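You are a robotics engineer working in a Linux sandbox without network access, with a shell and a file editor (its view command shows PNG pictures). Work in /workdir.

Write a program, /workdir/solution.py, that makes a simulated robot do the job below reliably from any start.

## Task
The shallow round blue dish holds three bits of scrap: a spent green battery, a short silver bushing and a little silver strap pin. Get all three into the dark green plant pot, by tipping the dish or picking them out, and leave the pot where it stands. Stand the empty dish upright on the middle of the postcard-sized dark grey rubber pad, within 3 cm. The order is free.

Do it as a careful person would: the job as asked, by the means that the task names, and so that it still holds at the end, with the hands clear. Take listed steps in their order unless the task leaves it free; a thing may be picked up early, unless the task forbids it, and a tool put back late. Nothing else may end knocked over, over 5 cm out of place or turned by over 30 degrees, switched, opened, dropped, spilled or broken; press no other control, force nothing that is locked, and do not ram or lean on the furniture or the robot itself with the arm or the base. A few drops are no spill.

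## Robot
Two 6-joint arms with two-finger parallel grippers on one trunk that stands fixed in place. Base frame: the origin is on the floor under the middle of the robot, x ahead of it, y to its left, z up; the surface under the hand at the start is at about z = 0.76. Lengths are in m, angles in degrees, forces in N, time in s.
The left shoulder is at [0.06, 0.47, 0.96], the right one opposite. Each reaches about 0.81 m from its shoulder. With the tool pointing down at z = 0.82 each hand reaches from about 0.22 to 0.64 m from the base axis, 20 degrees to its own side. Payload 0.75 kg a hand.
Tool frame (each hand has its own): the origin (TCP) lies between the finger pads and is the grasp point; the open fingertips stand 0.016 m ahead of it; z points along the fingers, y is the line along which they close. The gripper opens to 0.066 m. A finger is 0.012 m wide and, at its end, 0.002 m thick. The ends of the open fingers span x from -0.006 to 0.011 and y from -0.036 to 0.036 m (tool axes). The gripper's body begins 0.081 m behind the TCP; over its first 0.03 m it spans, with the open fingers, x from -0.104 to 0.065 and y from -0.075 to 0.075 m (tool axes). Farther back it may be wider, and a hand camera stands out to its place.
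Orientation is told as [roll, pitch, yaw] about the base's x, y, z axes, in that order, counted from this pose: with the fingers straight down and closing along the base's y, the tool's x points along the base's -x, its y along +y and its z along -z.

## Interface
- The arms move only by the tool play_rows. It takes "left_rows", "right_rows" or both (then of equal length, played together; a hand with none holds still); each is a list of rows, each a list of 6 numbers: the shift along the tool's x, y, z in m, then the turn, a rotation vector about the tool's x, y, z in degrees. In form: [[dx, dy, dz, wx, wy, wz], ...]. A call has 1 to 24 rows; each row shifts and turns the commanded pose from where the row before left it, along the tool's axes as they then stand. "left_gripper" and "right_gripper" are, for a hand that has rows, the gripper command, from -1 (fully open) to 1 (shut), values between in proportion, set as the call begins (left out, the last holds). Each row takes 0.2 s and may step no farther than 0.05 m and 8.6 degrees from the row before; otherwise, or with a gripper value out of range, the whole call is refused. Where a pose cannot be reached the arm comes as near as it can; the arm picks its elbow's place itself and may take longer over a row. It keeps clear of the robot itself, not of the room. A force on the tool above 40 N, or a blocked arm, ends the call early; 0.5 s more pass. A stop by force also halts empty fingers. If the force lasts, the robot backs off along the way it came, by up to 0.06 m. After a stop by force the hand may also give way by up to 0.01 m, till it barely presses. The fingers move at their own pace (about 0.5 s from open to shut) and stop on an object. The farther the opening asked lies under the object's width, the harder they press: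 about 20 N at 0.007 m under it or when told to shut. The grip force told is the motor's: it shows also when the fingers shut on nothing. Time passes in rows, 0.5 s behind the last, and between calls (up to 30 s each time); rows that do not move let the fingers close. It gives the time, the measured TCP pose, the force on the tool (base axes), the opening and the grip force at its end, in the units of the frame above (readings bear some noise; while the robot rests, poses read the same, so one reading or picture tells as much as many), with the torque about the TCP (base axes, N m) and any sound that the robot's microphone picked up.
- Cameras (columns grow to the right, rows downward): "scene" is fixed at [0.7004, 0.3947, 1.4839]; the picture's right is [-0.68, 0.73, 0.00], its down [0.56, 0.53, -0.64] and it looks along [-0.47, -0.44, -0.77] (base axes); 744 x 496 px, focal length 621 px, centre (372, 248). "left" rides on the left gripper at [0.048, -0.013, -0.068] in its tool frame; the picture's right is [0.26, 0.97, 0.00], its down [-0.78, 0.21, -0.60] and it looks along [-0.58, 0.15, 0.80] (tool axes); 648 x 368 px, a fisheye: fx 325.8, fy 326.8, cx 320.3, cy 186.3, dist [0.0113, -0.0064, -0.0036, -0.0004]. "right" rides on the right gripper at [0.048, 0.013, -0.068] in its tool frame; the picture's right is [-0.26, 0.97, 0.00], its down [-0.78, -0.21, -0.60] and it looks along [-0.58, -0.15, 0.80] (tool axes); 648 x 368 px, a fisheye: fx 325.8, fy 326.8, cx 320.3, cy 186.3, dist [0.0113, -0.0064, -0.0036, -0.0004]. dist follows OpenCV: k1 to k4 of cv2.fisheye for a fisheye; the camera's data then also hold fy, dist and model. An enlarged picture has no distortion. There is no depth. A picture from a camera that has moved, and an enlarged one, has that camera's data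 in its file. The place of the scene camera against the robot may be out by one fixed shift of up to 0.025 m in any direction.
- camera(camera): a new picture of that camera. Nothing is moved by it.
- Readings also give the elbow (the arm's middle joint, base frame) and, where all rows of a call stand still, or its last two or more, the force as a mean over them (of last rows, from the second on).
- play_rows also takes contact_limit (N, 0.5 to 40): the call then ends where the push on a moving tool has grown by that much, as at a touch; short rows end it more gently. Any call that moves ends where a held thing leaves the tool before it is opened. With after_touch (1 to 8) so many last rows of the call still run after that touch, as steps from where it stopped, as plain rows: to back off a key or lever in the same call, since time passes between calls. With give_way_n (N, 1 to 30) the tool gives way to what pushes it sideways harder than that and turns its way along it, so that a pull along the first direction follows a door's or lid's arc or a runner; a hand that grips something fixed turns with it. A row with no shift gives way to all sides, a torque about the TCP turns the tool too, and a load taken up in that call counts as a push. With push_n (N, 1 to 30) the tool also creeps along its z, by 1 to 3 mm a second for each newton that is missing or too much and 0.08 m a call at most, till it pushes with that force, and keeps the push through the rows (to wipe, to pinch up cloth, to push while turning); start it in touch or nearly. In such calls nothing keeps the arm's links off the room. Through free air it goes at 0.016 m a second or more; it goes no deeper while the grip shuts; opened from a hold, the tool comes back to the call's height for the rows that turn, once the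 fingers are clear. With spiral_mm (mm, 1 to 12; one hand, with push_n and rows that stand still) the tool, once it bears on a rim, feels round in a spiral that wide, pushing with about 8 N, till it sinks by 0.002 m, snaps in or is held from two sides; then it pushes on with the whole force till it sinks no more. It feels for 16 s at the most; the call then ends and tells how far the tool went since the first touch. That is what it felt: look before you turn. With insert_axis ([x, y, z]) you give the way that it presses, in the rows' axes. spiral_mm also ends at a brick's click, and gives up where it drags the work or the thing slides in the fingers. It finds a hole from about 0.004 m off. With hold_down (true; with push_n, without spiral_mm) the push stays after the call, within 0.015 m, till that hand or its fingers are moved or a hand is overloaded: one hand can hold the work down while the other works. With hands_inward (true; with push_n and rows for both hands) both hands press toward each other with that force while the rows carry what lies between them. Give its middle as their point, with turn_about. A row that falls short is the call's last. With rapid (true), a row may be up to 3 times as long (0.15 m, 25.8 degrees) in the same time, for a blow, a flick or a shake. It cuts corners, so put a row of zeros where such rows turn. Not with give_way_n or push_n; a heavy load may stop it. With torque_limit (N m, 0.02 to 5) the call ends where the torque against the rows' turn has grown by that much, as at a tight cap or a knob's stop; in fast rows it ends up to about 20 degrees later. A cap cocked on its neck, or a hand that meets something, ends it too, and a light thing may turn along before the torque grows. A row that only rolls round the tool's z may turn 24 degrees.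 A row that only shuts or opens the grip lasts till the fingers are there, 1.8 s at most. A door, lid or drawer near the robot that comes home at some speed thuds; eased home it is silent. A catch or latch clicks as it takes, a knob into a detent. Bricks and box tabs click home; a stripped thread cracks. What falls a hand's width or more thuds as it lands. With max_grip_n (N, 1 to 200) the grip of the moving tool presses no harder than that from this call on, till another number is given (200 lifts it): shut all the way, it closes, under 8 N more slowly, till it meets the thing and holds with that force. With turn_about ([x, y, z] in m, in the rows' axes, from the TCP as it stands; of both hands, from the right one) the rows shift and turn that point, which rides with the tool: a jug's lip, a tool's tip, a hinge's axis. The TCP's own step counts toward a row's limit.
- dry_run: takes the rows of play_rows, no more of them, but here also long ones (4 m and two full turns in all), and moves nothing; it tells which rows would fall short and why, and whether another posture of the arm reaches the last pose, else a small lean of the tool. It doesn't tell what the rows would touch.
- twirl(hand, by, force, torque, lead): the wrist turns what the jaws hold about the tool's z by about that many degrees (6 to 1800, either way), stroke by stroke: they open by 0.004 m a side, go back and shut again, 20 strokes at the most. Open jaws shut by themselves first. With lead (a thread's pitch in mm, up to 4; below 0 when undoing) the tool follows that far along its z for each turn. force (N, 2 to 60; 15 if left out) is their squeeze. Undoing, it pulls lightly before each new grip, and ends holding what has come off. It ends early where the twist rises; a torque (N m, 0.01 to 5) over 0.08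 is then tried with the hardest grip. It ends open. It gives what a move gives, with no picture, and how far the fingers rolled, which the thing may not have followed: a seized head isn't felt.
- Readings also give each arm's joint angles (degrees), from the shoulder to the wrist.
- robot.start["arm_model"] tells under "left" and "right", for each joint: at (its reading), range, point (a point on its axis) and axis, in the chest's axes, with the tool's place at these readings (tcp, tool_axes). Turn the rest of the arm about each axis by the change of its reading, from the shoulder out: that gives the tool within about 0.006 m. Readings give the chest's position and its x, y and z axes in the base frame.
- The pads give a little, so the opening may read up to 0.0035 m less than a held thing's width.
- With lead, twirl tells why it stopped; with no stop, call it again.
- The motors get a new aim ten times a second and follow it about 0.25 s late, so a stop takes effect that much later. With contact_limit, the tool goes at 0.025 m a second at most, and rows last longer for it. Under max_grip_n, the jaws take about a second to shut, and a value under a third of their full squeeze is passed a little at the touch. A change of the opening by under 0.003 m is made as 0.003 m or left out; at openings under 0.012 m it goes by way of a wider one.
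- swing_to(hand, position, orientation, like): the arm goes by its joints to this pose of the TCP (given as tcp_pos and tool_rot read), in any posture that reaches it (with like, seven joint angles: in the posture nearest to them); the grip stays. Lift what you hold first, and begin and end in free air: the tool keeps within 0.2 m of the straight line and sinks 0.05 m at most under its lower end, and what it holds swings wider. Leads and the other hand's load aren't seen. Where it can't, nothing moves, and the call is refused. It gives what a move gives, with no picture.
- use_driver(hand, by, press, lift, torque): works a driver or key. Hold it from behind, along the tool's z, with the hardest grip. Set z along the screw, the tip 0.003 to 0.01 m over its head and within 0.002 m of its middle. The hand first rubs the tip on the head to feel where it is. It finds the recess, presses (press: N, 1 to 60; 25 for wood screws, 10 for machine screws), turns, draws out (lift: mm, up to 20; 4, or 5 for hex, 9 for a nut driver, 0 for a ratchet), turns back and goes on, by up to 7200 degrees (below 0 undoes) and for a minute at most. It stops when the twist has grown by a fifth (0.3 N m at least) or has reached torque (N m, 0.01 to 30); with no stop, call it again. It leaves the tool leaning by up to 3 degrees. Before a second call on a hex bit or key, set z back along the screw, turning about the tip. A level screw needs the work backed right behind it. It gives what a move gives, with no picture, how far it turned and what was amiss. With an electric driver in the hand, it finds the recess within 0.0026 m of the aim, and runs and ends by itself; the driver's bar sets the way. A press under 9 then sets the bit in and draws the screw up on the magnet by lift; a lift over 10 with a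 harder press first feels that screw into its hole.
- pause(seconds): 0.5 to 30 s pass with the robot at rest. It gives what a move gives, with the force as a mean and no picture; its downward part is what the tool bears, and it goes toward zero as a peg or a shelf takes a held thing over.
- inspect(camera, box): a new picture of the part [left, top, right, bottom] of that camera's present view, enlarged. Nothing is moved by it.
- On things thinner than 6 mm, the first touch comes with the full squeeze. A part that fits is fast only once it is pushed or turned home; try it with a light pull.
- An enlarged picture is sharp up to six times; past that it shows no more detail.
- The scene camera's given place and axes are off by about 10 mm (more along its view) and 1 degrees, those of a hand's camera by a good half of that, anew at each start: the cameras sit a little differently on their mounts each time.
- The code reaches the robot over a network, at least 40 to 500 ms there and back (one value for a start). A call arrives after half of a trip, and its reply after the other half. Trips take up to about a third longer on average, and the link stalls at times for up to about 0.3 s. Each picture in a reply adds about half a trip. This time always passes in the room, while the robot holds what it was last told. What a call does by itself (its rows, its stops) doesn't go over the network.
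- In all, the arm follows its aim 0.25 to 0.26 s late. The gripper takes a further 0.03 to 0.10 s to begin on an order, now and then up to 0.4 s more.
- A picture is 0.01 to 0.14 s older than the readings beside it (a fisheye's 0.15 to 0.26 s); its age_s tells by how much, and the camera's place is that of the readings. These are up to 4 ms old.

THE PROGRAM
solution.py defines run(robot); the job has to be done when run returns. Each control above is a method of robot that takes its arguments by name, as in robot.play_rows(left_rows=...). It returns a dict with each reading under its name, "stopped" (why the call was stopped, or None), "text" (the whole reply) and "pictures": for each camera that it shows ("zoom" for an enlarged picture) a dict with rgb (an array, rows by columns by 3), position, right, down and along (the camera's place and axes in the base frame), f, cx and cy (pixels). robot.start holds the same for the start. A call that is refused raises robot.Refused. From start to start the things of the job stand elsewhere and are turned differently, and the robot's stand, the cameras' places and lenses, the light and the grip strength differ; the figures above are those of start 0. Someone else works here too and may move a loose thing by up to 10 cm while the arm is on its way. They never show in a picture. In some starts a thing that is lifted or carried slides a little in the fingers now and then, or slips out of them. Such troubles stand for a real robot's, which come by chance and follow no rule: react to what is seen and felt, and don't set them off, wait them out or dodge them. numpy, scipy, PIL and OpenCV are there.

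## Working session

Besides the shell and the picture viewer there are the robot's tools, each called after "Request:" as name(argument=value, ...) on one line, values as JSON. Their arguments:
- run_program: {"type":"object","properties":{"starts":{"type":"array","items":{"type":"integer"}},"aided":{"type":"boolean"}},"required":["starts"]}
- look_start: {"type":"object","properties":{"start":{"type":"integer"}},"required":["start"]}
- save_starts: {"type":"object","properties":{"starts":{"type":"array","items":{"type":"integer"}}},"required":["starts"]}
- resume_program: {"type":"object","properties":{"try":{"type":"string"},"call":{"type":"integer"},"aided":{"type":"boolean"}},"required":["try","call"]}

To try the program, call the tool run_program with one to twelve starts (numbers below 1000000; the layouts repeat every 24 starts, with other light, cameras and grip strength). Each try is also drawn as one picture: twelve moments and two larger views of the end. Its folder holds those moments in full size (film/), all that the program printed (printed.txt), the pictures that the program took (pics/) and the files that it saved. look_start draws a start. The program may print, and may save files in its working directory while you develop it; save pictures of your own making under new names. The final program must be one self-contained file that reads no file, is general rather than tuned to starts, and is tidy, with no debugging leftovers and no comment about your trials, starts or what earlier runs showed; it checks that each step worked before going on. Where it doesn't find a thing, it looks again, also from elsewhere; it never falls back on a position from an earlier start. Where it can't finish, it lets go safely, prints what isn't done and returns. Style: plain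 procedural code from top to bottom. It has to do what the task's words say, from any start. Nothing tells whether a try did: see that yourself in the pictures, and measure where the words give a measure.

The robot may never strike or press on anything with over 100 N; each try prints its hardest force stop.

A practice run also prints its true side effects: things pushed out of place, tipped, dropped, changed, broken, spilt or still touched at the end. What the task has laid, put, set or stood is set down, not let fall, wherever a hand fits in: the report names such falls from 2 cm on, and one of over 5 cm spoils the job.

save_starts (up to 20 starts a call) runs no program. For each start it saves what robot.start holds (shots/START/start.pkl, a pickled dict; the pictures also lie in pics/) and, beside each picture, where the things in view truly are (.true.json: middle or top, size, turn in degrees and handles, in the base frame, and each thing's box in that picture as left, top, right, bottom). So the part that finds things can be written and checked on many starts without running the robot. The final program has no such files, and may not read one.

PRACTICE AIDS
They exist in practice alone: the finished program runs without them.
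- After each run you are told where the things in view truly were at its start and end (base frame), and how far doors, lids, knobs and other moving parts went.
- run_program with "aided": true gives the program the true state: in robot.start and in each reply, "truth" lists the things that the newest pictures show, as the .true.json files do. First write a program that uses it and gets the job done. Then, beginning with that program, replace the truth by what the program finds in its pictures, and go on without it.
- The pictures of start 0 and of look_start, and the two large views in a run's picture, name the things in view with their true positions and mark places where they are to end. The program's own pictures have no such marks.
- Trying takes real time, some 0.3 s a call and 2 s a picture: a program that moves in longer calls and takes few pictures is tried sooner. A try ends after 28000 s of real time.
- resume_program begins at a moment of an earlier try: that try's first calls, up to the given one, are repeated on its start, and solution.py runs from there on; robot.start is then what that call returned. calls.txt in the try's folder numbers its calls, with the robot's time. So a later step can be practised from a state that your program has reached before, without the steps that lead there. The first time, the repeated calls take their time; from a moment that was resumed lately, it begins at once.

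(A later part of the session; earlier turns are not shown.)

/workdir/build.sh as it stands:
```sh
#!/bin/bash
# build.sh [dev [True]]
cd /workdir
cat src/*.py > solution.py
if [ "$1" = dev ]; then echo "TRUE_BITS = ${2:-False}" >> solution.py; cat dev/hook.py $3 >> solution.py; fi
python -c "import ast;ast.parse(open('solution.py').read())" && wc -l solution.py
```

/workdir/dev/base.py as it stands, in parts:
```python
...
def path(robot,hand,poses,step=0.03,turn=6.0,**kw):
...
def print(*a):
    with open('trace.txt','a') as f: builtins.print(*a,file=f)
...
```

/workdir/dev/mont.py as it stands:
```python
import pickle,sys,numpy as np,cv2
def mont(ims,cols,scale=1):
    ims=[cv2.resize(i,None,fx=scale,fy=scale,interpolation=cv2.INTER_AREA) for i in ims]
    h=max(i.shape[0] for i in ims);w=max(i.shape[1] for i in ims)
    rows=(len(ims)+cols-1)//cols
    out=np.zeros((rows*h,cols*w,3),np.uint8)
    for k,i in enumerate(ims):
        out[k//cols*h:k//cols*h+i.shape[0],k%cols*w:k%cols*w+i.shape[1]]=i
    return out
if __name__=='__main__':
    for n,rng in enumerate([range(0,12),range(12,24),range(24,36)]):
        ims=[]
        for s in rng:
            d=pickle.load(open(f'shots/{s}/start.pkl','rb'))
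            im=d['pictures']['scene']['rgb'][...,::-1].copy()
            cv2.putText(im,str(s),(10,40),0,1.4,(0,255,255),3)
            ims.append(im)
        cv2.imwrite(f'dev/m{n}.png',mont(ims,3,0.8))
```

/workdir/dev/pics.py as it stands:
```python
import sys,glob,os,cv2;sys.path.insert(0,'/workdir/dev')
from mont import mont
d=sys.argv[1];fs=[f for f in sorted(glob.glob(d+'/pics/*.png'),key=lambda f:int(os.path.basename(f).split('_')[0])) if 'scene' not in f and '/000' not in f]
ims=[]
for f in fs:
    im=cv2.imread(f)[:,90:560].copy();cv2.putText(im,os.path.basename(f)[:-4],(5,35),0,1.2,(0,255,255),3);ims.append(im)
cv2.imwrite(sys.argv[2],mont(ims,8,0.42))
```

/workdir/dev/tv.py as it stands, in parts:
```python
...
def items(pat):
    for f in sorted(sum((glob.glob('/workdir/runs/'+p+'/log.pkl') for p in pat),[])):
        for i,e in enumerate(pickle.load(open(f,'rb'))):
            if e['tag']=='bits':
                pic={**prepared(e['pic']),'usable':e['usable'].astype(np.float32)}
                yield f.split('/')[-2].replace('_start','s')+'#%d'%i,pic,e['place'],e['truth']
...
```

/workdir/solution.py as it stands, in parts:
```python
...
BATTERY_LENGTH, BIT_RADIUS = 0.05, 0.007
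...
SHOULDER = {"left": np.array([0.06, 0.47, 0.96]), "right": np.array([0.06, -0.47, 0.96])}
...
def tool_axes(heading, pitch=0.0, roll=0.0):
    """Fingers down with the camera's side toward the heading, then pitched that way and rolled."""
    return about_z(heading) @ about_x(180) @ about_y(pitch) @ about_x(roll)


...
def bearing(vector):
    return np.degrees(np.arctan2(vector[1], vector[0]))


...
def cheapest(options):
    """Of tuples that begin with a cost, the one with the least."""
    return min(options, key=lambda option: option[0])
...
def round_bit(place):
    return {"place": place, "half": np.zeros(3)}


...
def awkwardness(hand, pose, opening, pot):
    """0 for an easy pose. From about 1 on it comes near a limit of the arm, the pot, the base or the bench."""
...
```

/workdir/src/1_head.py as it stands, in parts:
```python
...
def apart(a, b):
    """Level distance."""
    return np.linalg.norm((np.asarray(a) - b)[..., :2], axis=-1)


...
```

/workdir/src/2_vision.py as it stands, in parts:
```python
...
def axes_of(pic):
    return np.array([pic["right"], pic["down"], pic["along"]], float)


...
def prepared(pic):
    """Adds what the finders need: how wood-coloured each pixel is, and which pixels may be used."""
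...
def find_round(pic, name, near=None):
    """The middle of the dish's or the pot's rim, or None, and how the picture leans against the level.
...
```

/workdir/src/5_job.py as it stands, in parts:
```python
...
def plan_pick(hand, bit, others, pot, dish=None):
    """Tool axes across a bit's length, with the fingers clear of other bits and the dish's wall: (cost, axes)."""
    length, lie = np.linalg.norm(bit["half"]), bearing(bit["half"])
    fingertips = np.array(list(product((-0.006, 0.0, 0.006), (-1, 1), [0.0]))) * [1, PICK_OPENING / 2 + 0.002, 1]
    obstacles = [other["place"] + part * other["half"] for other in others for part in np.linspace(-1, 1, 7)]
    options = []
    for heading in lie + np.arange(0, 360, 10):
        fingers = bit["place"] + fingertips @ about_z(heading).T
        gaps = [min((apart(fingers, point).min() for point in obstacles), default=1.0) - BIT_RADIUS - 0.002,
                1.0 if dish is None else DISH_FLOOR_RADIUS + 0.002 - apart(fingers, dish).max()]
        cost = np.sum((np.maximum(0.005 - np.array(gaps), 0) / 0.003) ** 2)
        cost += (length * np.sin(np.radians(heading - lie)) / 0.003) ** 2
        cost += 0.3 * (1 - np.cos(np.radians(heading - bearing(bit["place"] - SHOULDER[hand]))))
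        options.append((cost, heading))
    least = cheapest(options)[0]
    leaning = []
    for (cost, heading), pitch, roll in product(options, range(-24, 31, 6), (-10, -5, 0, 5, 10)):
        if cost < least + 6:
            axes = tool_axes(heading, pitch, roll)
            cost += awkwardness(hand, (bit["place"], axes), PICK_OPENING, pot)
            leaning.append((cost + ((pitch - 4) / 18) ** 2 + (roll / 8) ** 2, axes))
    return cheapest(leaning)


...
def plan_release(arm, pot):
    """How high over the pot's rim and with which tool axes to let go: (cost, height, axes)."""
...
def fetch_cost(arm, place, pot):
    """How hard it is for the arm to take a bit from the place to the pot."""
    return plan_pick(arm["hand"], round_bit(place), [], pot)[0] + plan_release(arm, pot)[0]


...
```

View /workdir/dev/a.png

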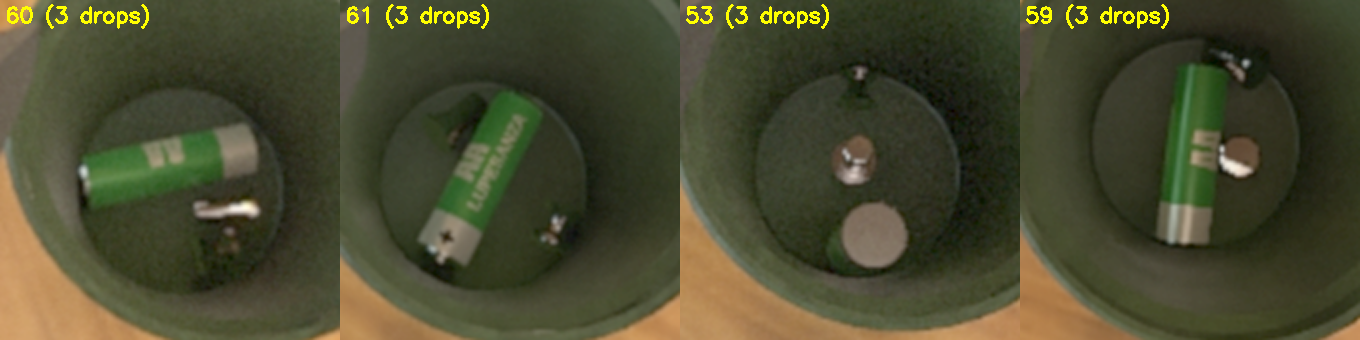

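Request:
run_program(starts=[64,65,66,67,68,69,70,71,72,73,74,75])

```text
start 64: the program ran to its end; ended at 243 s after 125 calls; force stops 0; side effects: none; picture: runs/022_start64/film.png
truly, at the start (base frame, m): aa battery middle [0.462, 0.13, 0.774], turned -90.0 degrees; plant pot middle [0.437, -0.068, 0.803], turned -109.0 degrees; tuner bushing middle [0.434, 0.114, 0.775], turned -90.0 degrees; strap pin middle [0.434, 0.146, 0.772], turned -90.0 degrees; pick dish middle [0.45, 0.13, 0.772], turned -90.0 degrees; parts pad middle [0.309, 0.012, 0.761], turned -91.0 degrees; sanding block middle [0.57, -0.08, 0.773], turned -20.0 degrees; cross screwdriver middle [0.55, -0.31, 0.775], turned -82.0 degrees; flat screwdriver middle [0.605, -0.31, 0.775], turned -86.0 degrees; rosewood blank middle [0.67, 0.05, 0.763], turned -87.0 degrees
truly, at the end (base frame, m): aa battery middle [0.429, -0.07, 0.771], turned -78.0 degrees; plant pot middle [0.437, -0.068, 0.803], turned -109.0 degrees; pick dish middle [0.312, 0.003, 0.774], turned -106.0 degrees; parts pad middle [0.309, 0.012, 0.761], turned -91.0 degrees; cross screwdriver middle [0.55, -0.31, 0.775], turned -82.0 degrees; buffing cloth middle [0.603, 0.328, 0.763], its own corners [[0.496, 0.424, 0.763], [0.504, 0.228, 0.763], [0.703, 0.235, 0.763], [0.695, 0.432, 0.763]], 100% lying open; flat screwdriver middle [0.605, -0.31, 0.775], turned -86.0 degrees

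start 65: the program ran to its end; ended at 239 s after 116 calls; force stops 0; side effects: none; picture: runs/022_start65/film.png
truly, at the start (base frame, m): aa battery middle [0.462, 0.03, 0.774], turned -90.0 degrees; plant pot middle [0.45, -0.08, 0.803], turned -1.0 degrees; tuner bushing middle [0.434, 0.014, 0.775], turned -90.0 degrees; strap pin middle [0.434, 0.046, 0.772], turned -90.0 degrees; pick dish middle [0.45, 0.03, 0.772], turned -90.0 degrees; parts pad middle [0.292, -0.139, 0.761], turned 133.0 degrees; sanding block middle [0.57, -0.18, 0.773], turned -20.0 degrees; buffing cloth middle [0.603, 0.228, 0.763], its own corners [[0.496, 0.325, 0.763], [0.504, 0.128, 0.763], [0.703, 0.135, 0.763], [0.695, 0.332, 0.763]], 100% lying open; cross screwdriver middle [0.55, -0.41, 0.775], turned -82.0 degrees
truly, at the end (base frame, m): aa battery middle [0.44, -0.083, 0.771], turned -72.0 degrees; plant pot middle [0.45, -0.079, 0.803], turned -1.0 degrees; pick dish middle [0.287, -0.142, 0.774], turned -53.0 degrees; parts pad middle [0.292, -0.139, 0.761], turned 133.0 degrees; cross screwdriver middle [0.55, -0.41, 0.775], turned -82.0 degrees; flat screwdriver middle [0.605, -0.41, 0.775], turned -86.0 degrees

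start 66: the program ran to its end; ended at 249 s after 124 calls; force stops 0; side effects: none; picture: runs/022_start66/film.png
truly, at the start (base frame, m): aa battery middle [0.512, 0.18, 0.774], turned -90.0 degrees; plant pot middle [0.456, -0.062, 0.803], turned 80.0 degrees; tuner bushing middle [0.484, 0.164, 0.775], turned -90.0 degrees; strap pin middle [0.484, 0.196, 0.772], turned -90.0 degrees; pick dish middle [0.5, 0.18, 0.772], turned -90.0 degrees; parts pad middle [0.317, 0.023, 0.761], turned 22.0 degrees
truly, at the end (base frame, m): aa battery middle [0.452, -0.064, 0.771], turned -69.0 degrees; plant pot middle [0.457, -0.062, 0.803], turned 80.0 degrees; pick dish middle [0.316, 0.011, 0.774], turned -146.0 degrees; parts pad middle [0.317, 0.023, 0.761], turned 22.0 degrees

start 67: the program ran to its end; ended at 243 s after 120 calls; force stops 0; side effects: none; picture: runs/022_start67/film.png
truly, at the start (base frame, m): aa battery middle [0.462, 0.03, 0.774], turned -90.0 degrees; plant pot middle [0.466, -0.152, 0.803], turned -3.0 degrees; tuner bushing middle [0.434, 0.014, 0.775], turned -90.0 degrees; strap pin middle [0.434, 0.046, 0.772], turned -90.0 degrees; pick dish middle [0.45, 0.03, 0.772], turned -90.0 degrees; parts pad middle [0.311, -0.13, 0.761], turned 118.0 degrees; sanding block middle [0.57, -0.18, 0.773], turned -20.0 degrees
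truly, at the end (base frame, m): aa battery middle [0.473, -0.163, 0.771], turned 21.0 degrees; plant pot middle [0.469, -0.153, 0.803], turned -3.0 degrees; tuner bushing middle [0.45, -0.149, 0.769], turned -104.0 degrees; pick dish middle [0.307, -0.134, 0.774], turned -110.0 degrees; parts pad middle [0.311, -0.13, 0.761], turned 118.0 degrees; cross screwdriver middle [0.55, -0.41, 0.775], turned -82.0 degrees; flat screwdriver middle [0.605, -0.41, 0.775], turned -86.0 degrees

start 68: the program ran to its end; ended at 244 s after 117 calls; force stops 0; side effects: none; picture: runs/022_start68/film.png
truly, at the start (base frame, m): aa battery middle [0.512, 0.18, 0.774], turned -90.0 degrees; plant pot middle [0.486, -0.049, 0.803], turned 32.0 degrees; tuner bushing middle [0.484, 0.164, 0.775], turned -90.0 degrees; strap pin middle [0.484, 0.196, 0.772], turned -90.0 degrees; pick dish middle [0.5, 0.18, 0.772], turned -90.0 degrees; parts pad middle [0.297, 0.001, 0.761], turned 120.0 degrees; buffing cloth middle [0.653, 0.378, 0.763], its own corners [[0.546, 0.475, 0.763], [0.554, 0.278, 0.763], [0.753, 0.285, 0.763], [0.745, 0.482, 0.763]], 100% lying open; sanding block middle [0.62, -0.03, 0.773], turned -20.0 degrees
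truly, at the end (base frame, m): aa battery middle [0.48, -0.054, 0.771], turned -65.0 degrees; plant pot middle [0.487, -0.05, 0.803], turned 31.0 degrees; tuner bushing middle [0.494, -0.03, 0.769], turned 54.0 degrees; pick dish middle [0.298, 0.005, 0.774], turned -155.0 degrees; parts pad middle [0.297, 0.001, 0.761], turned 120.0 degrees

start 69: the program ran to its end; ended at 261 s after 118 calls; force stops 0; side effects: none; picture: runs/022_start69/film.png
truly, at the start (base frame, m): aa battery middle [0.462, 0.03, 0.774], turned -90.0 degrees; plant pot middle [0.4, -0.089, 0.803], turned -137.0 degrees; tuner bushing middle [0.434, 0.014, 0.775], turned -90.0 degrees; strap pin middle [0.434, 0.046, 0.772], turned -90.0 degrees; pick dish middle [0.45, 0.03, 0.772], turned -90.0 degrees; parts pad middle [0.286, 0.057, 0.761], turned 20.0 degrees; sanding block middle [0.57, -0.18, 0.773], turned -20.0 degrees; cross screwdriver middle [0.55, -0.41, 0.775], turned -82.0 degrees; buffing cloth middle [0.603, 0.228, 0.763], its own corners [[0.496, 0.325, 0.763], [0.504, 0.128, 0.763], [0.703, 0.135, 0.763], [0.695, 0.332, 0.763]], 100% lying open
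truly, at the end (base frame, m): aa battery middle [0.411, -0.086, 0.771], turned -74.0 degrees; plant pot middle [0.4, -0.089, 0.803], turned -137.0 degrees; tuner bushing middle [0.381, -0.107, 0.773], turned -100.0 degrees; strap pin middle [0.378, -0.08, 0.77], turned 156.0 degrees; pick dish middle [0.283, 0.057, 0.774], turned -132.0 degrees; parts pad middle [0.286, 0.057, 0.761], turned 20.0 degrees; cross screwdriver middle [0.55, -0.41, 0.775], turned -82.0 degrees; flat screwdriver middle [0.605, -0.41, 0.775], turned -86.0 degrees

start 70: the program ran to its end; ended at 255 s after 115 calls; force stops 0; side effects: none; picture: runs/022_start70/film.png
truly, at the start (base frame, m): aa battery middle [0.512, 0.18, 0.774], turned -90.0 degrees; plant pot middle [0.496, -0.108, 0.803], turned 6.0 degrees; tuner bushing middle [0.484, 0.164, 0.775], turned -90.0 degrees; strap pin middle [0.484, 0.196, 0.772], turned -90.0 degrees; pick dish middle [0.5, 0.18, 0.772], turned -90.0 degrees; parts pad middle [0.323, -0.008, 0.761], turned 170.0 degrees; sanding block middle [0.62, -0.03, 0.773], turned -20.0 degrees; cross screwdriver middle [0.6, -0.26, 0.775], turned -82.0 degrees; buffing cloth middle [0.653, 0.378, 0.763], its own corners [[0.546, 0.474, 0.763], [0.554, 0.278, 0.763], [0.753, 0.285, 0.763], [0.745, 0.482, 0.763]], 100% lying open; flat screwdriver middle [0.655, -0.26, 0.775], turned -86.0 degrees
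truly, at the end (base frame, m): plant pot middle [0.502, -0.116, 0.803], turned 6.0 degrees; tuner bushing middle [0.493, -0.097, 0.769], turned -171.0 degrees; strap pin middle [0.507, -0.093, 0.77], turned -106.0 degrees; pick dish middle [0.322, -0.005, 0.774], turned -117.0 degrees; parts pad middle [0.323, -0.008, 0.761], turned 170.0 degrees
truly, parts that move: polisher switch turns from -24 (shut) to 24 (open) degrees: -24 at the start, -24 to -24 on the way, -24 at the end

start 71: the program ran to its end; ended at 327 s after 145 calls; force stops 0; side effects: none; picture: runs/022_start71/film.png
truly, at the start (base frame, m): aa battery middle [0.462, 0.03, 0.774], turned -90.0 degrees; plant pot middle [0.436, -0.156, 0.803], turned -88.0 degrees; tuner bushing middle [0.434, 0.014, 0.775], turned -90.0 degrees; strap pin middle [0.434, 0.046, 0.772], turned -90.0 degrees; pick dish middle [0.45, 0.03, 0.772], turned -90.0 degrees; parts pad middle [0.306, -0.027, 0.761], turned 69.0 degrees; sanding block middle [0.57, -0.18, 0.773], turned -20.0 degrees; cross screwdriver middle [0.55, -0.41, 0.775], turned -82.0 degrees
truly, at the end (base frame, m): plant pot middle [0.437, -0.175, 0.803], turned -87.0 degrees; pick dish middle [0.304, -0.026, 0.774], turned -110.0 degrees; parts pad middle [0.306, -0.027, 0.761], turned 69.0 degrees; cross screwdriver middle [0.55, -0.41, 0.775], turned -82.0 degrees; flat screwdriver middle [0.605, -0.41, 0.775], turned -86.0 degrees
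truly, parts that move: polisher switch turns from -24 (shut) to 24 (open) degrees: -24 at the start, -24 to -24 on the way, -24 at the end

start 72: the program ran to its end; ended at 267 s after 117 calls; force stops 0; side effects: none; picture: runs/022_start72/film.png
truly, at the start (base frame, m): aa battery middle [0.512, 0.18, 0.774], turned -90.0 degrees; plant pot middle [0.47, -0.097, 0.803], turned 5.0 degrees; tuner bushing middle [0.484, 0.164, 0.775], turned -90.0 degrees; strap pin middle [0.484, 0.196, 0.772], turned -90.0 degrees; pick dish middle [0.5, 0.18, 0.772], turned -90.0 degrees; parts pad middle [0.288, 0.084, 0.761], turned 107.0 degrees; sanding block middle [0.62, -0.03, 0.773], turned -20.0 degrees; cross screwdriver middle [0.6, -0.26, 0.775], turned -82.0 degrees
truly, at the end (base frame, m): plant pot middle [0.472, -0.105, 0.803], turned 6.0 degrees; pick dish middle [0.292, 0.093, 0.774], turned -143.0 degrees; parts pad middle [0.288, 0.084, 0.761], turned 107.0 degrees

start 73: the program ran to its end; ended at 240 s after 118 calls; force stops 0; side effects: none; picture: runs/022_start73/film.png
truly, at the start (base frame, m): aa battery middle [0.512, 0.18, 0.774], turned -90.0 degrees; plant pot middle [0.498, -0.026, 0.803], turned -157.0 degrees; tuner bushing middle [0.484, 0.164, 0.775], turned -90.0 degrees; strap pin middle [0.484, 0.196, 0.772], turned -90.0 degrees; pick dish middle [0.5, 0.18, 0.772], turned -90.0 degrees; parts pad middle [0.299, 0.034, 0.761], turned 120.0 degrees; sanding block middle [0.62, -0.03, 0.773], turned -20.0 degrees
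truly, at the end (base frame, m): plant pot middle [0.5, -0.029, 0.803], turned -157.0 degrees; pick dish middle [0.297, 0.032, 0.774], turned -153.0 degrees; parts pad middle [0.299, 0.034, 0.761], turned 120.0 degrees

start 74: the program ran to its end; ended at 228 s after 113 calls; force stops 0; side effects: none; picture: runs/022_start74/film.png
truly, at the start (base frame, m): aa battery middle [0.462, 0.08, 0.774], turned -90.0 degrees; plant pot middle [0.446, -0.064, 0.803], turned -106.0 degrees; tuner bushing middle [0.434, 0.064, 0.775], turned -90.0 degrees; strap pin middle [0.434, 0.096, 0.772], turned -90.0 degrees; pick dish middle [0.45, 0.08, 0.772], turned -90.0 degrees; parts pad middle [0.29, 0.067, 0.761], turned -138.0 degrees; sanding block middle [0.57, -0.13, 0.773], turned -20.0 degrees; cross screwdriver middle [0.55, -0.36, 0.775], turned -82.0 degrees; buffing cloth middle [0.603, 0.278, 0.763], its own corners [[0.496, 0.375, 0.763], [0.504, 0.178, 0.763], [0.703, 0.185, 0.763], [0.695, 0.382, 0.763]], 100% lying open; flat screwdriver middle [0.605, -0.36, 0.775], turned -86.0 degrees
truly, at the end (base frame, m): aa battery middle [0.445, -0.065, 0.771], turned -79.0 degrees; plant pot middle [0.447, -0.066, 0.803], turned -106.0 degrees; pick dish middle [0.288, 0.072, 0.774], turned -134.0 degrees; parts pad middle [0.29, 0.067, 0.761], turned -138.0 degrees; cross screwdriver middle [0.55, -0.36, 0.775], turned -82.0 degrees; flat screwdriver middle [0.605, -0.36, 0.775], turned -86.0 degrees; buffing cloth middle [0.603, 0.278, 0.763], its own corners [[0.496, 0.375, 0.763], [0.504, 0.178, 0.763], [0.703, 0.185, 0.763], [0.695, 0.382, 0.763]], 100% lying open

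start 75: the program ran to its end; ended at 215 s after 114 calls; force stops 0; side effects: none; picture: runs/022_start75/film.png
truly, at the start (base frame, m): aa battery middle [0.512, 0.18, 0.774], turned -90.0 degrees; plant pot middle [0.405, -0.093, 0.803], turned 51.0 degrees; tuner bushing middle [0.484, 0.164, 0.775], turned -90.0 degrees; strap pin middle [0.484, 0.196, 0.772], turned -90.0 degrees; pick dish middle [0.5, 0.18, 0.772], turned -90.0 degrees; parts pad middle [0.316, 0.192, 0.761], turned 178.0 degrees; sanding block middle [0.62, -0.03, 0.773], turned -20.0 degrees
truly, at the end (base frame, m): aa battery middle [0.411, -0.112, 0.79], turned -99.0 degrees; plant pot middle [0.405, -0.093, 0.803], turned 51.0 degrees; tuner bushing middle [0.412, -0.07, 0.769], turned 68.0 degrees; strap pin middle [0.39, -0.075, 0.77], turned 15.0 degrees; pick dish middle [0.319, 0.197, 0.774], turned -135.0 degrees; parts pad middle [0.316, 0.192, 0.761], turned 178.0 degrees; guitar pick middle [0.581, 0.608, 0.761], turned 60.0 degrees
```

```bash
cd /workdir && python dev/chk.py runs/022_start* && cat runs/022_start*/printed.txt; python dev/pics.py runs/022_start71 dev/c.png
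```

```text
(no output)
```

View /workdir/dev/a.png

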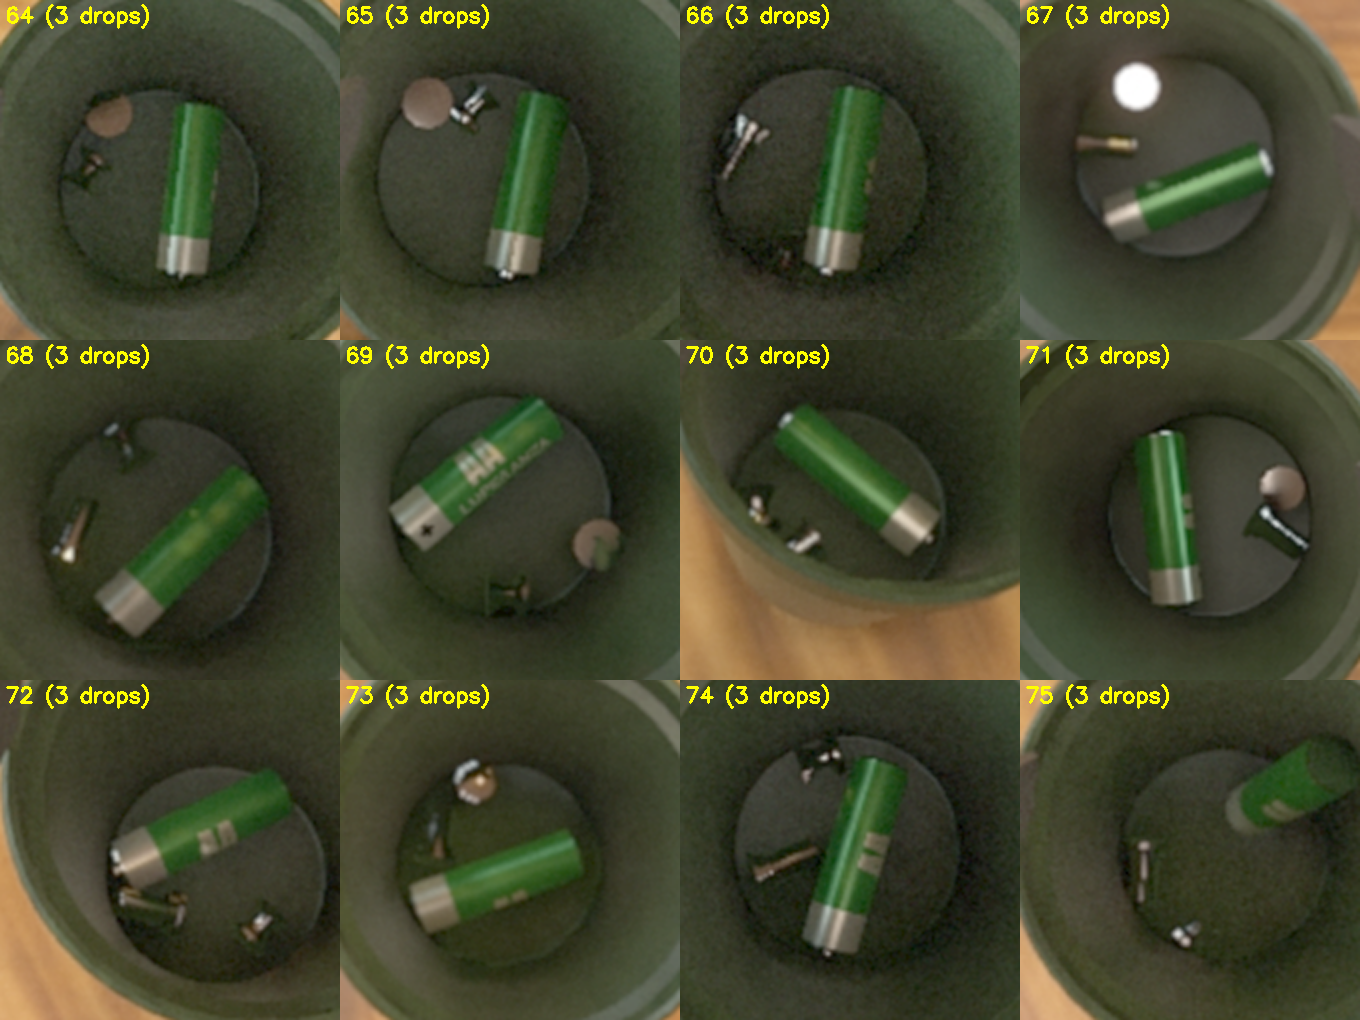

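View /workdir/dev/b.png

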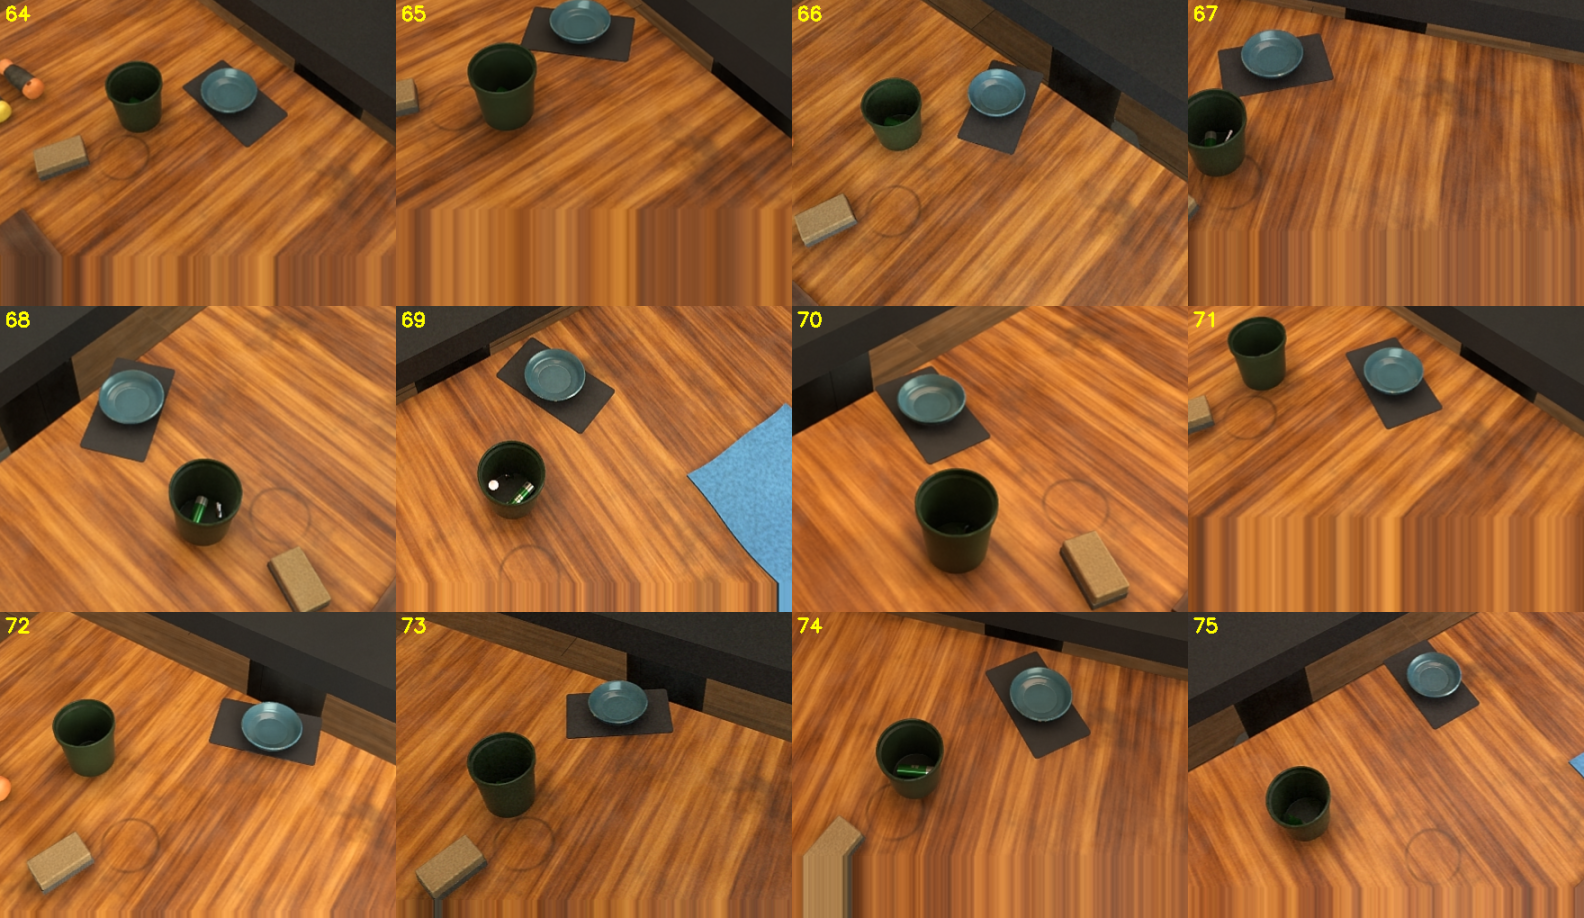

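View /workdir/dev/c.png

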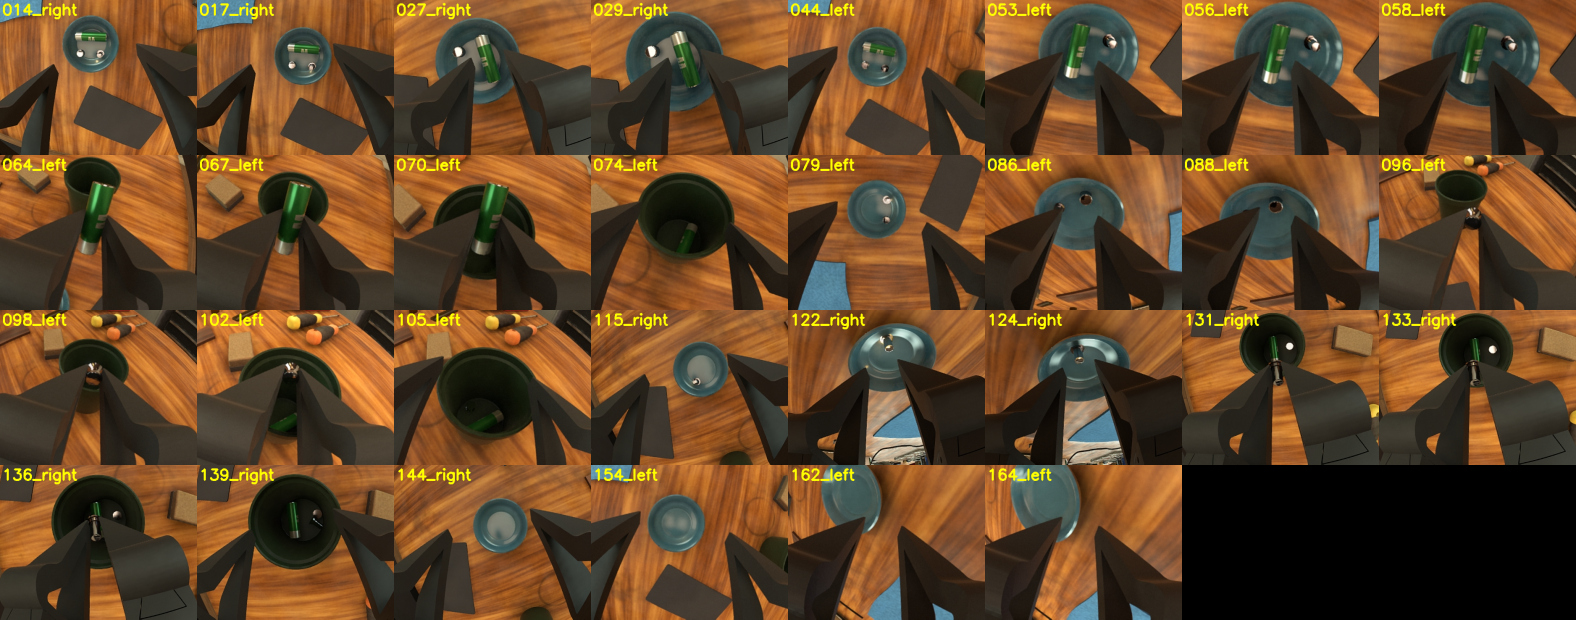

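```bash
cd /workdir && ls runs/022_start71; sed -n 22,42p runs/022_start71/calls.txt | cut -c1-220
cat > dev/t_tilt.py <<'EOF'
import sys,glob,json,os;sys.path.insert(0,'/workdir/dev')
exec(''.join(open(f).read() for f in sorted(glob.glob('/workdir/src/*.py'))))
rows=[]
for d in sys.argv[1:]:
    fs=sorted(glob.glob(d+'/pics/*.json'),key=lambda f:int(os.path.basename(f).split('_')[0]))
    def load(f):
        p={k:(np.array(v) if k in('position','right','down','along') else v) for k,v in json.load(open(f)).items()}
        p['rgb']=cv2.imread(f[:-5]+'.png')[...,::-1];p['hand']='left' if 'left' in os.path.basename(f) else 'right';return p
    S=[f for f in fs if 'scene' in f];p0=find_round(prepared(load(S[1])),'pot')[0];p1=find_round(prepared(load(S[-1])),'pot')[0]
    hs=[load(f) for f in fs if 'scene' not in f and not os.path.basename(f).startswith('000')]
    def ax(p):
        s=1 if p['hand']=='left' else -1
        M=np.array([[.26*s,.97,0],[-.78,.21*s,-.6],[-.58,.15*s,.8]]);return axes_of(p).T@M
    k=next(i for i,(a,b) in enumerate(zip(hs,hs[1:])) if np.linalg.norm(a['position']-b['position'])<0.008 and apart(b['position'],p1)<0.115 and b['position'][2]>0.9)
    j=max(i for i in range(k) if hs[i]['position'][2]<0.9)
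    A,B=ax(hs[j]),ax(hs[k]);u=A[:,0]*[1,1,0];u/=np.linalg.norm(u);w=B@A.T@u
    pit=lambda R:np.degrees(np.arcsin(R[2,0]))
    rows.append((abs(np.degrees(np.arcsin(w[2]))),d.split('/')[-1],hs[k]['hand'],pit(A),pit(B),apart(p0,p1)*1000))
for r in sorted(rows): print('tilt %3.0f %s %5s pick %3.0f release %3.0f slide %4.1f'%r)
EOF
python dev/t_tilt.py runs/018_start* runs/021_start* runs/022_start*
```

```text
calls.txt
film
film.png
pics
printed.txt
solution.py
22 56.7 s camera
23 58.8 s play_rows
24 60.2 s play_rows
25 61.6 s play_rows
26 64.3 s play_rows
27 69.1 s play_rows
28 74.6 s play_rows
29 76.4 s play_rows
30 77.7 s play_rows
31 83.2 s play_rows
32 87.7 s play_rows
33 87.8 s camera
34 88.4 s camera
35 91.6 s play_rows
36 97.1 s play_rows
37 102.5 s play_rows
38 106.4 s play_rows
39 107.6 s play_rows
40 107.8 s camera
41 109.2 s play_rows
42 109.3 s camera
tilt   7 022_start67 right pick  18 release  25 slide  3.8
tilt  18 018_start45  left pick  12 release  30 slide  1.5
tilt  18 022_start69  left pick  12 release  30 slide  0.2
tilt  19 021_start63  left pick   6 release  25 slide  0.9
tilt  19 021_start55  left pick   6 release  25 slide  1.0
tilt  23 018_start41  left pick  12 release  35 slide  2.3
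tilt  23 022_start65  left pick  12 release  35 slide  0.9
tilt  24 021_start52  left pick  12 release  35 slide  2.8
tilt  24 022_start73  left pick   6 release  30 slide  3.3
tilt  24 022_start64  left pick   6 release  30 slide  0.3
tilt  24 018_start50  left pick   6 release  30 slide  1.3
tilt  25 018_start40  left pick   6 release  30 slide  0.1
tilt  28 021_start58  left pick  12 release  40 slide  1.6
tilt  29 018_start51  left pick   6 release  35 slide  5.1
tilt  29 022_start75  left pick   6 release  35 slide  0.3
tilt  29 022_start66  left pick   6 release  35 slide  1.4
tilt  29 022_start74  left pick   6 release  35 slide  2.7
tilt  30 021_start59  left pick   6 release  35 slide  1.8
tilt  30 018_start44  left pick   6 release  35 slide  0.5
tilt  30 018_start49  left pick   6 release  35 slide  1.0
tilt  34 022_start68  left pick   6 release  40 slide  1.7
tilt  35 018_start42  left pick   6 release  41 slide  5.5
tilt  35 021_start62  left pick   6 release  41 slide  2.1
tilt  40 018_start48  left pick   6 release  45 slide  4.5
tilt  40 022_start72  left pick   6 release  45 slide  8.3
tilt  40 021_start54  left pick   6 release  46 slide  2.8
tilt  44 021_start53  left pick   6 release  50 slide 12.5
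tilt  44 022_start70  left pick   6 release  50 slide 10.6
tilt  45 021_start60  left pick   6 release  50 slide 14.5
tilt  45 021_start57  left pick   6 release  50 slide  3.0
tilt  45 021_start61  left pick   6 release  51 slide  9.4
tilt  49 021_start56 right pick -24 release  25 slide 15.6
tilt  49 018_start47  left pick  12 release  60 slide 14.1
tilt  49 018_start43  left pick  12 release  61 slide 15.3
tilt  49 022_start71  left pick  12 release  61 slide 19.0
tilt  55 018_start46  left pick   6 release  61 slide 15.0
```

```bash
cd /workdir && python - <<'EOF'
p='src/5_job.py';s=open(p).read()
old='''    least = cheapest(options)[0]
    leaning = []
'''
new='''    least = cheapest(options)[0]
    # A battery that lands on its end kicks the pot aside, so it is taken with the hand pitched as for letting go.
    best_pitch = 26 if length > 2 * BIT_RADIUS else 4
    leaning = []
'''
assert old in s; s=s.replace(old,new)
old='((pitch - 4) / 18) ** 2'; assert old in s; s=s.replace(old,'((pitch - best_pitch) / 18) ** 2'); open(p,'w').write(s)
EOF
./build.sh
cat > dev/t_plan.py <<'EOF'
import pickle,glob,json,importlib.util,numpy as np
def mod(p):
    s=importlib.util.spec_from_file_location('m',p);m=importlib.util.module_from_spec(s);s.loader.exec_module(m);return m
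A,B=mod('/workdir/solution_v020.py'),mod('/workdir/solution.py')
for n in range(24):
    st=pickle.load(open('/workdir/shots/%d/start.pkl'%n,'rb'));pic=A.prepared(st['pictures']['scene'])
    T={}
    for f in sum((glob.glob('/workdir/shots/%d/**/*.true.json'%m,recursive=True) for m in (n,n+24)),[]):
        j=json.load(open(f))
        for t in (j if isinstance(j,list) else j.get('things',[])): T[t['name']]=t
    dish=np.append(T['pick dish']['centre'][:2],0.7835);pot=np.append(T['plant pot']['centre'][:2],0.845);fl=dish-A.DISH_DEPTH*A.UP
    bat={'place':fl+[0.012,0,0],'half':np.array([0,0.018,0])};oth=[A.round_bit(fl+[-0.016,s*0.016,0]) for s in(-1,1)]
    line='%2d dish %s pot %s'%(n,dish[:2],pot[:2])
    for h in A.HANDS:
        arm={'hand':h,'opening':0.013,'pose':(A.SHOULDER[h]+[0.25,0,0.07],A.tool_axes(180))}
        fc=A.fetch_cost(arm,fl,pot)
        if fc>8: continue
        rel=np.degrees(np.arcsin(A.plan_release(arm,pot)[2][2,0]))
        line+=' | %s fetch %.1f rel %2.0f'%(h[0],fc,rel)
        for M in (A,B):
            c,ax=M.plan_pick(h,bat,oth,pot,dish)
            line+=' (hd %4.0f p %3.0f aw %.1f)'%(M.bearing(ax[:,0]),np.degrees(np.arcsin(ax[2,0])),M.awkwardness(h,(bat['place'],ax),0.025,pot))
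    print(line)
EOF
OMP_NUM_THREADS=1 python dev/t_plan.py
```

```text
1149 solution.py
 0 dish [0.5  0.18] pot [ 0.47  -0.097] | l fetch 1.1 rel 45 (hd  -90 p   6 aw 0.0) (hd  -90 p  24 aw 0.0)
 1 dish [0.5  0.18] pot [ 0.498 -0.026] | l fetch 0.8 rel 35 (hd  -90 p   6 aw 0.0) (hd  -90 p  24 aw 0.0)
 2 dish [0.45 0.08] pot [ 0.446 -0.064] | l fetch 0.8 rel 35 (hd  -90 p   6 aw 0.0) (hd  -90 p  24 aw 0.0) | r fetch 7.0 rel 25 (hd  -90 p -24 aw 8.1) (hd  -90 p -24 aw 8.1)
 3 dish [0.5  0.18] pot [ 0.405 -0.093] | l fetch 0.8 rel 35 (hd  -90 p   6 aw 0.0) (hd  -90 p  24 aw 0.0)
 4 dish [0.45 0.03] pot [ 0.365 -0.119] | l fetch 1.0 rel 35 (hd  -90 p  12 aw 0.1) (hd  -90 p  24 aw 0.0) | r fetch 2.8 rel 25 (hd  -90 p -18 aw 0.5) (hd  100 p  30 aw 4.2)
 5 dish [0.45 0.13] pot [ 0.42  -0.138] | l fetch 1.2 rel 50 (hd  -90 p   6 aw 0.0) (hd  -90 p  24 aw 0.0)
 6 dish [0.5  0.18] pot [ 0.446 -0.101] | l fetch 1.0 rel 45 (hd  -90 p   6 aw 0.0) (hd  -90 p  24 aw 0.0)
 7 dish [0.5  0.18] pot [0.491 0.014] | l fetch 0.7 rel 25 (hd  -90 p   6 aw 0.0) (hd  -90 p  24 aw 0.0)
 8 dish [0.45 0.03] pot [ 0.44  -0.135] | l fetch 1.5 rel 55 (hd  -90 p  12 aw 0.1) (hd  -90 p  24 aw 0.0) | r fetch 1.9 rel 25 (hd  -90 p -24 aw 0.3) (hd  -90 p -18 aw 0.5)
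 9 dish [0.45 0.13] pot [ 0.463 -0.124] | l fetch 1.3 rel 50 (hd  -90 p   6 aw 0.0) (hd  -90 p  24 aw 0.0)
10 dish [0.45 0.03] pot [ 0.458 -0.089] | l fetch 1.2 rel 40 (hd  -90 p  12 aw 0.1) (hd  -90 p  24 aw 0.0) | r fetch 3.7 rel 25 (hd  -90 p -12 aw 25.4) (hd  -90 p -12 aw 25.4)
11 dish [0.45 0.08] pot [ 0.388 -0.112] | l fetch 0.9 rel 35 (hd  -90 p   6 aw 0.0) (hd  -90 p  24 aw 0.0) | r fetch 4.6 rel 25 (hd   80 p  30 aw 3.9) (hd   80 p  30 aw 3.9)
12 dish [0.5  0.18] pot [ 0.508 -0.071] | l fetch 1.2 rel 50 (hd  -90 p   6 aw 0.0) (hd  -90 p  24 aw 0.0)
13 dish [0.45 0.13] pot [ 0.404 -0.155] | l fetch 1.3 rel 50 (hd  -90 p   6 aw 0.0) (hd  -90 p  24 aw 0.0)
14 dish [0.45 0.13] pot [ 0.447 -0.084] | l fetch 0.9 rel 40 (hd  -90 p   6 aw 0.0) (hd  -90 p  24 aw 0.0)
15 dish [0.45 0.13] pot [ 0.401 -0.05 ] | l fetch 0.7 rel 25 (hd  -90 p   6 aw 0.0) (hd  -90 p  24 aw 0.0)
16 dish [0.45 0.13] pot [ 0.437 -0.068] | l fetch 0.8 rel 35 (hd  -90 p   6 aw 0.0) (hd  -90 p  24 aw 0.0)
17 dish [0.45 0.03] pot [ 0.45 -0.08] | l fetch 1.1 rel 40 (hd  -90 p  12 aw 0.1) (hd  -90 p  24 aw 0.0) | r fetch 5.0 rel 25 (hd   90 p   6 aw 57.6) (hd   90 p   6 aw 57.6)
18 dish [0.5  0.18] pot [ 0.456 -0.062] | l fetch 0.8 rel 35 (hd  -90 p   6 aw 0.0) (hd  -90 p  24 aw 0.0)
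19 dish [0.45 0.03] pot [ 0.466 -0.152] | l fetch 2.0 rel 65 (hd  -90 p  12 aw 0.1) (hd  -90 p  24 aw 0.0) | r fetch 1.8 rel 25 (hd  -90 p -24 aw 0.3) (hd   90 p  18 aw 3.5)
20 dish [0.5  0.18] pot [ 0.486 -0.049] | l fetch 0.9 rel 40 (hd  -90 p   6 aw 0.0) (hd  -90 p  24 aw 0.0)
21 dish [0.45 0.03] pot [ 0.4   -0.089] | l fetch 1.0 rel 35 (hd  -90 p  12 aw 0.1) (hd  -90 p  24 aw 0.0) | r fetch 7.8 rel 25 (hd -110 p -12 aw 5.8) (hd -110 p -12 aw 5.8)
22 dish [0.5  0.18] pot [ 0.496 -0.108] | l fetch 1.4 rel 50 (hd  -90 p   6 aw 0.0) (hd  -90 p  24 aw 0.0)
23 dish [0.45 0.03] pot [ 0.436 -0.156] | l fetch 1.7 rel 60 (hd  -90 p  12 aw 0.1) (hd  -90 p  24 aw 0.0) | r fetch 1.8 rel 25 (hd   90 p  18 aw 1.1) (hd   90 p  24 aw 1.8)
```

```bash
cd /workdir && cat > dev/t_pots.py <<'EOF'
import sys,glob,json,os
exec(''.join(open(f).read() for f in sorted(glob.glob('/workdir/src/*.py'))))
for d in sys.argv[1:]:
    print(d)
    for f in sorted(glob.glob(d+'/pics/*scene.json'),key=lambda f:int(os.path.basename(f).split('_')[0])):
        p={k:(np.array(v) if k in('position','right','down','along') else v) for k,v in json.load(open(f)).items()}
        p['rgb']=cv2.imread(f[:-5]+'.png')[...,::-1];p=prepared(p)
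        print(' ',os.path.basename(f)[:-5],*[None if x is None else (x[:2]*1000).round(1) for x in (find_round(p,'pot')[0],find_round(p,'dish')[0])])
EOF
python dev/t_pots.py runs/022_start71 runs/021_start56
cp solution.py solution_try.py; cat solution_v020.py > solution.py; echo "TRUE_BITS = False" >> solution.py; cat dev/hook.py >> solution.py
```

```text
runs/022_start71
  000_scene [ 426.1 -176.4] [440.5  11.1]
  006_scene [ 426.  -176.4] [440.6  11.1]
  015_scene [ 426.3 -176.5] [440.6  11.1]
  018_scene [ 426.  -176.4] [440.6  11.1]
  045_scene [ 426.1 -180.2] [440.6  11.1]
  080_scene [ 427.6 -195.3] [440.9  11.5]
  116_scene [ 427.8 -195.3] [440.7  11.3]
  145_scene None [440.8  11.2]
  149_scene [ 427.8 -195.4] [440.8  11.2]
  155_scene [ 427.8 -195.3] [440.8  11.2]
  175_scene [ 427.8 -195.4] [292.2 -46.4]
runs/021_start56
  000_scene [ 434.3 -154. ] [446.7  14.2]
  006_scene [ 434.3 -154.1] [446.7  14.2]
  014_scene [ 434.4 -154. ] [446.7  14.3]
  052_scene [ 448.  -160.5] [449.2  14.3]
  089_scene [ 447.4 -160.5] [450.   15.8]
  124_scene [ 447.6 -161.4] [448.7  14.5]
  128_scene [ 448.  -161.6] [449.7  15.2]
  134_scene [ 447.6 -161.4] [449.   14.7]
  155_scene [ 448.  -161.5] [ 299.  -119.3]
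```

Request:
run_program(starts=[71], aided=true)

```text
start 71: the program ran to its end; ended at 324 s after 144 calls; force stops 0; side effects: none; picture: runs/023_start71/film.png
truly, at the start (base frame, m): aa battery middle [0.462, 0.03, 0.774], turned -90.0 degrees; plant pot middle [0.436, -0.156, 0.803], turned -88.0 degrees; tuner bushing middle [0.434, 0.014, 0.775], turned -90.0 degrees; strap pin middle [0.434, 0.046, 0.772], turned -90.0 degrees; pick dish middle [0.45, 0.03, 0.772], turned -90.0 degrees; parts pad middle [0.306, -0.027, 0.761], turned 69.0 degrees; sanding block middle [0.57, -0.18, 0.773], turned -20.0 degrees; cross screwdriver middle [0.55, -0.41, 0.775], turned -82.0 degrees
truly, at the end (base frame, m): aa battery middle [0.442, -0.17, 0.789], turned -176.0 degrees; plant pot middle [0.434, -0.173, 0.803], turned -83.0 degrees; pick dish middle [0.302, -0.028, 0.774], turned -111.0 degrees; parts pad middle [0.306, -0.027, 0.761], turned 69.0 degrees; cross screwdriver middle [0.55, -0.41, 0.775], turned -82.0 degrees; flat screwdriver middle [0.605, -0.41, 0.775], turned -86.0 degrees
truly, parts that move: polisher switch turns from -24 (shut) to 24 (open) degrees: -24 at the start, -24 to -24 on the way, -24 at the end
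```

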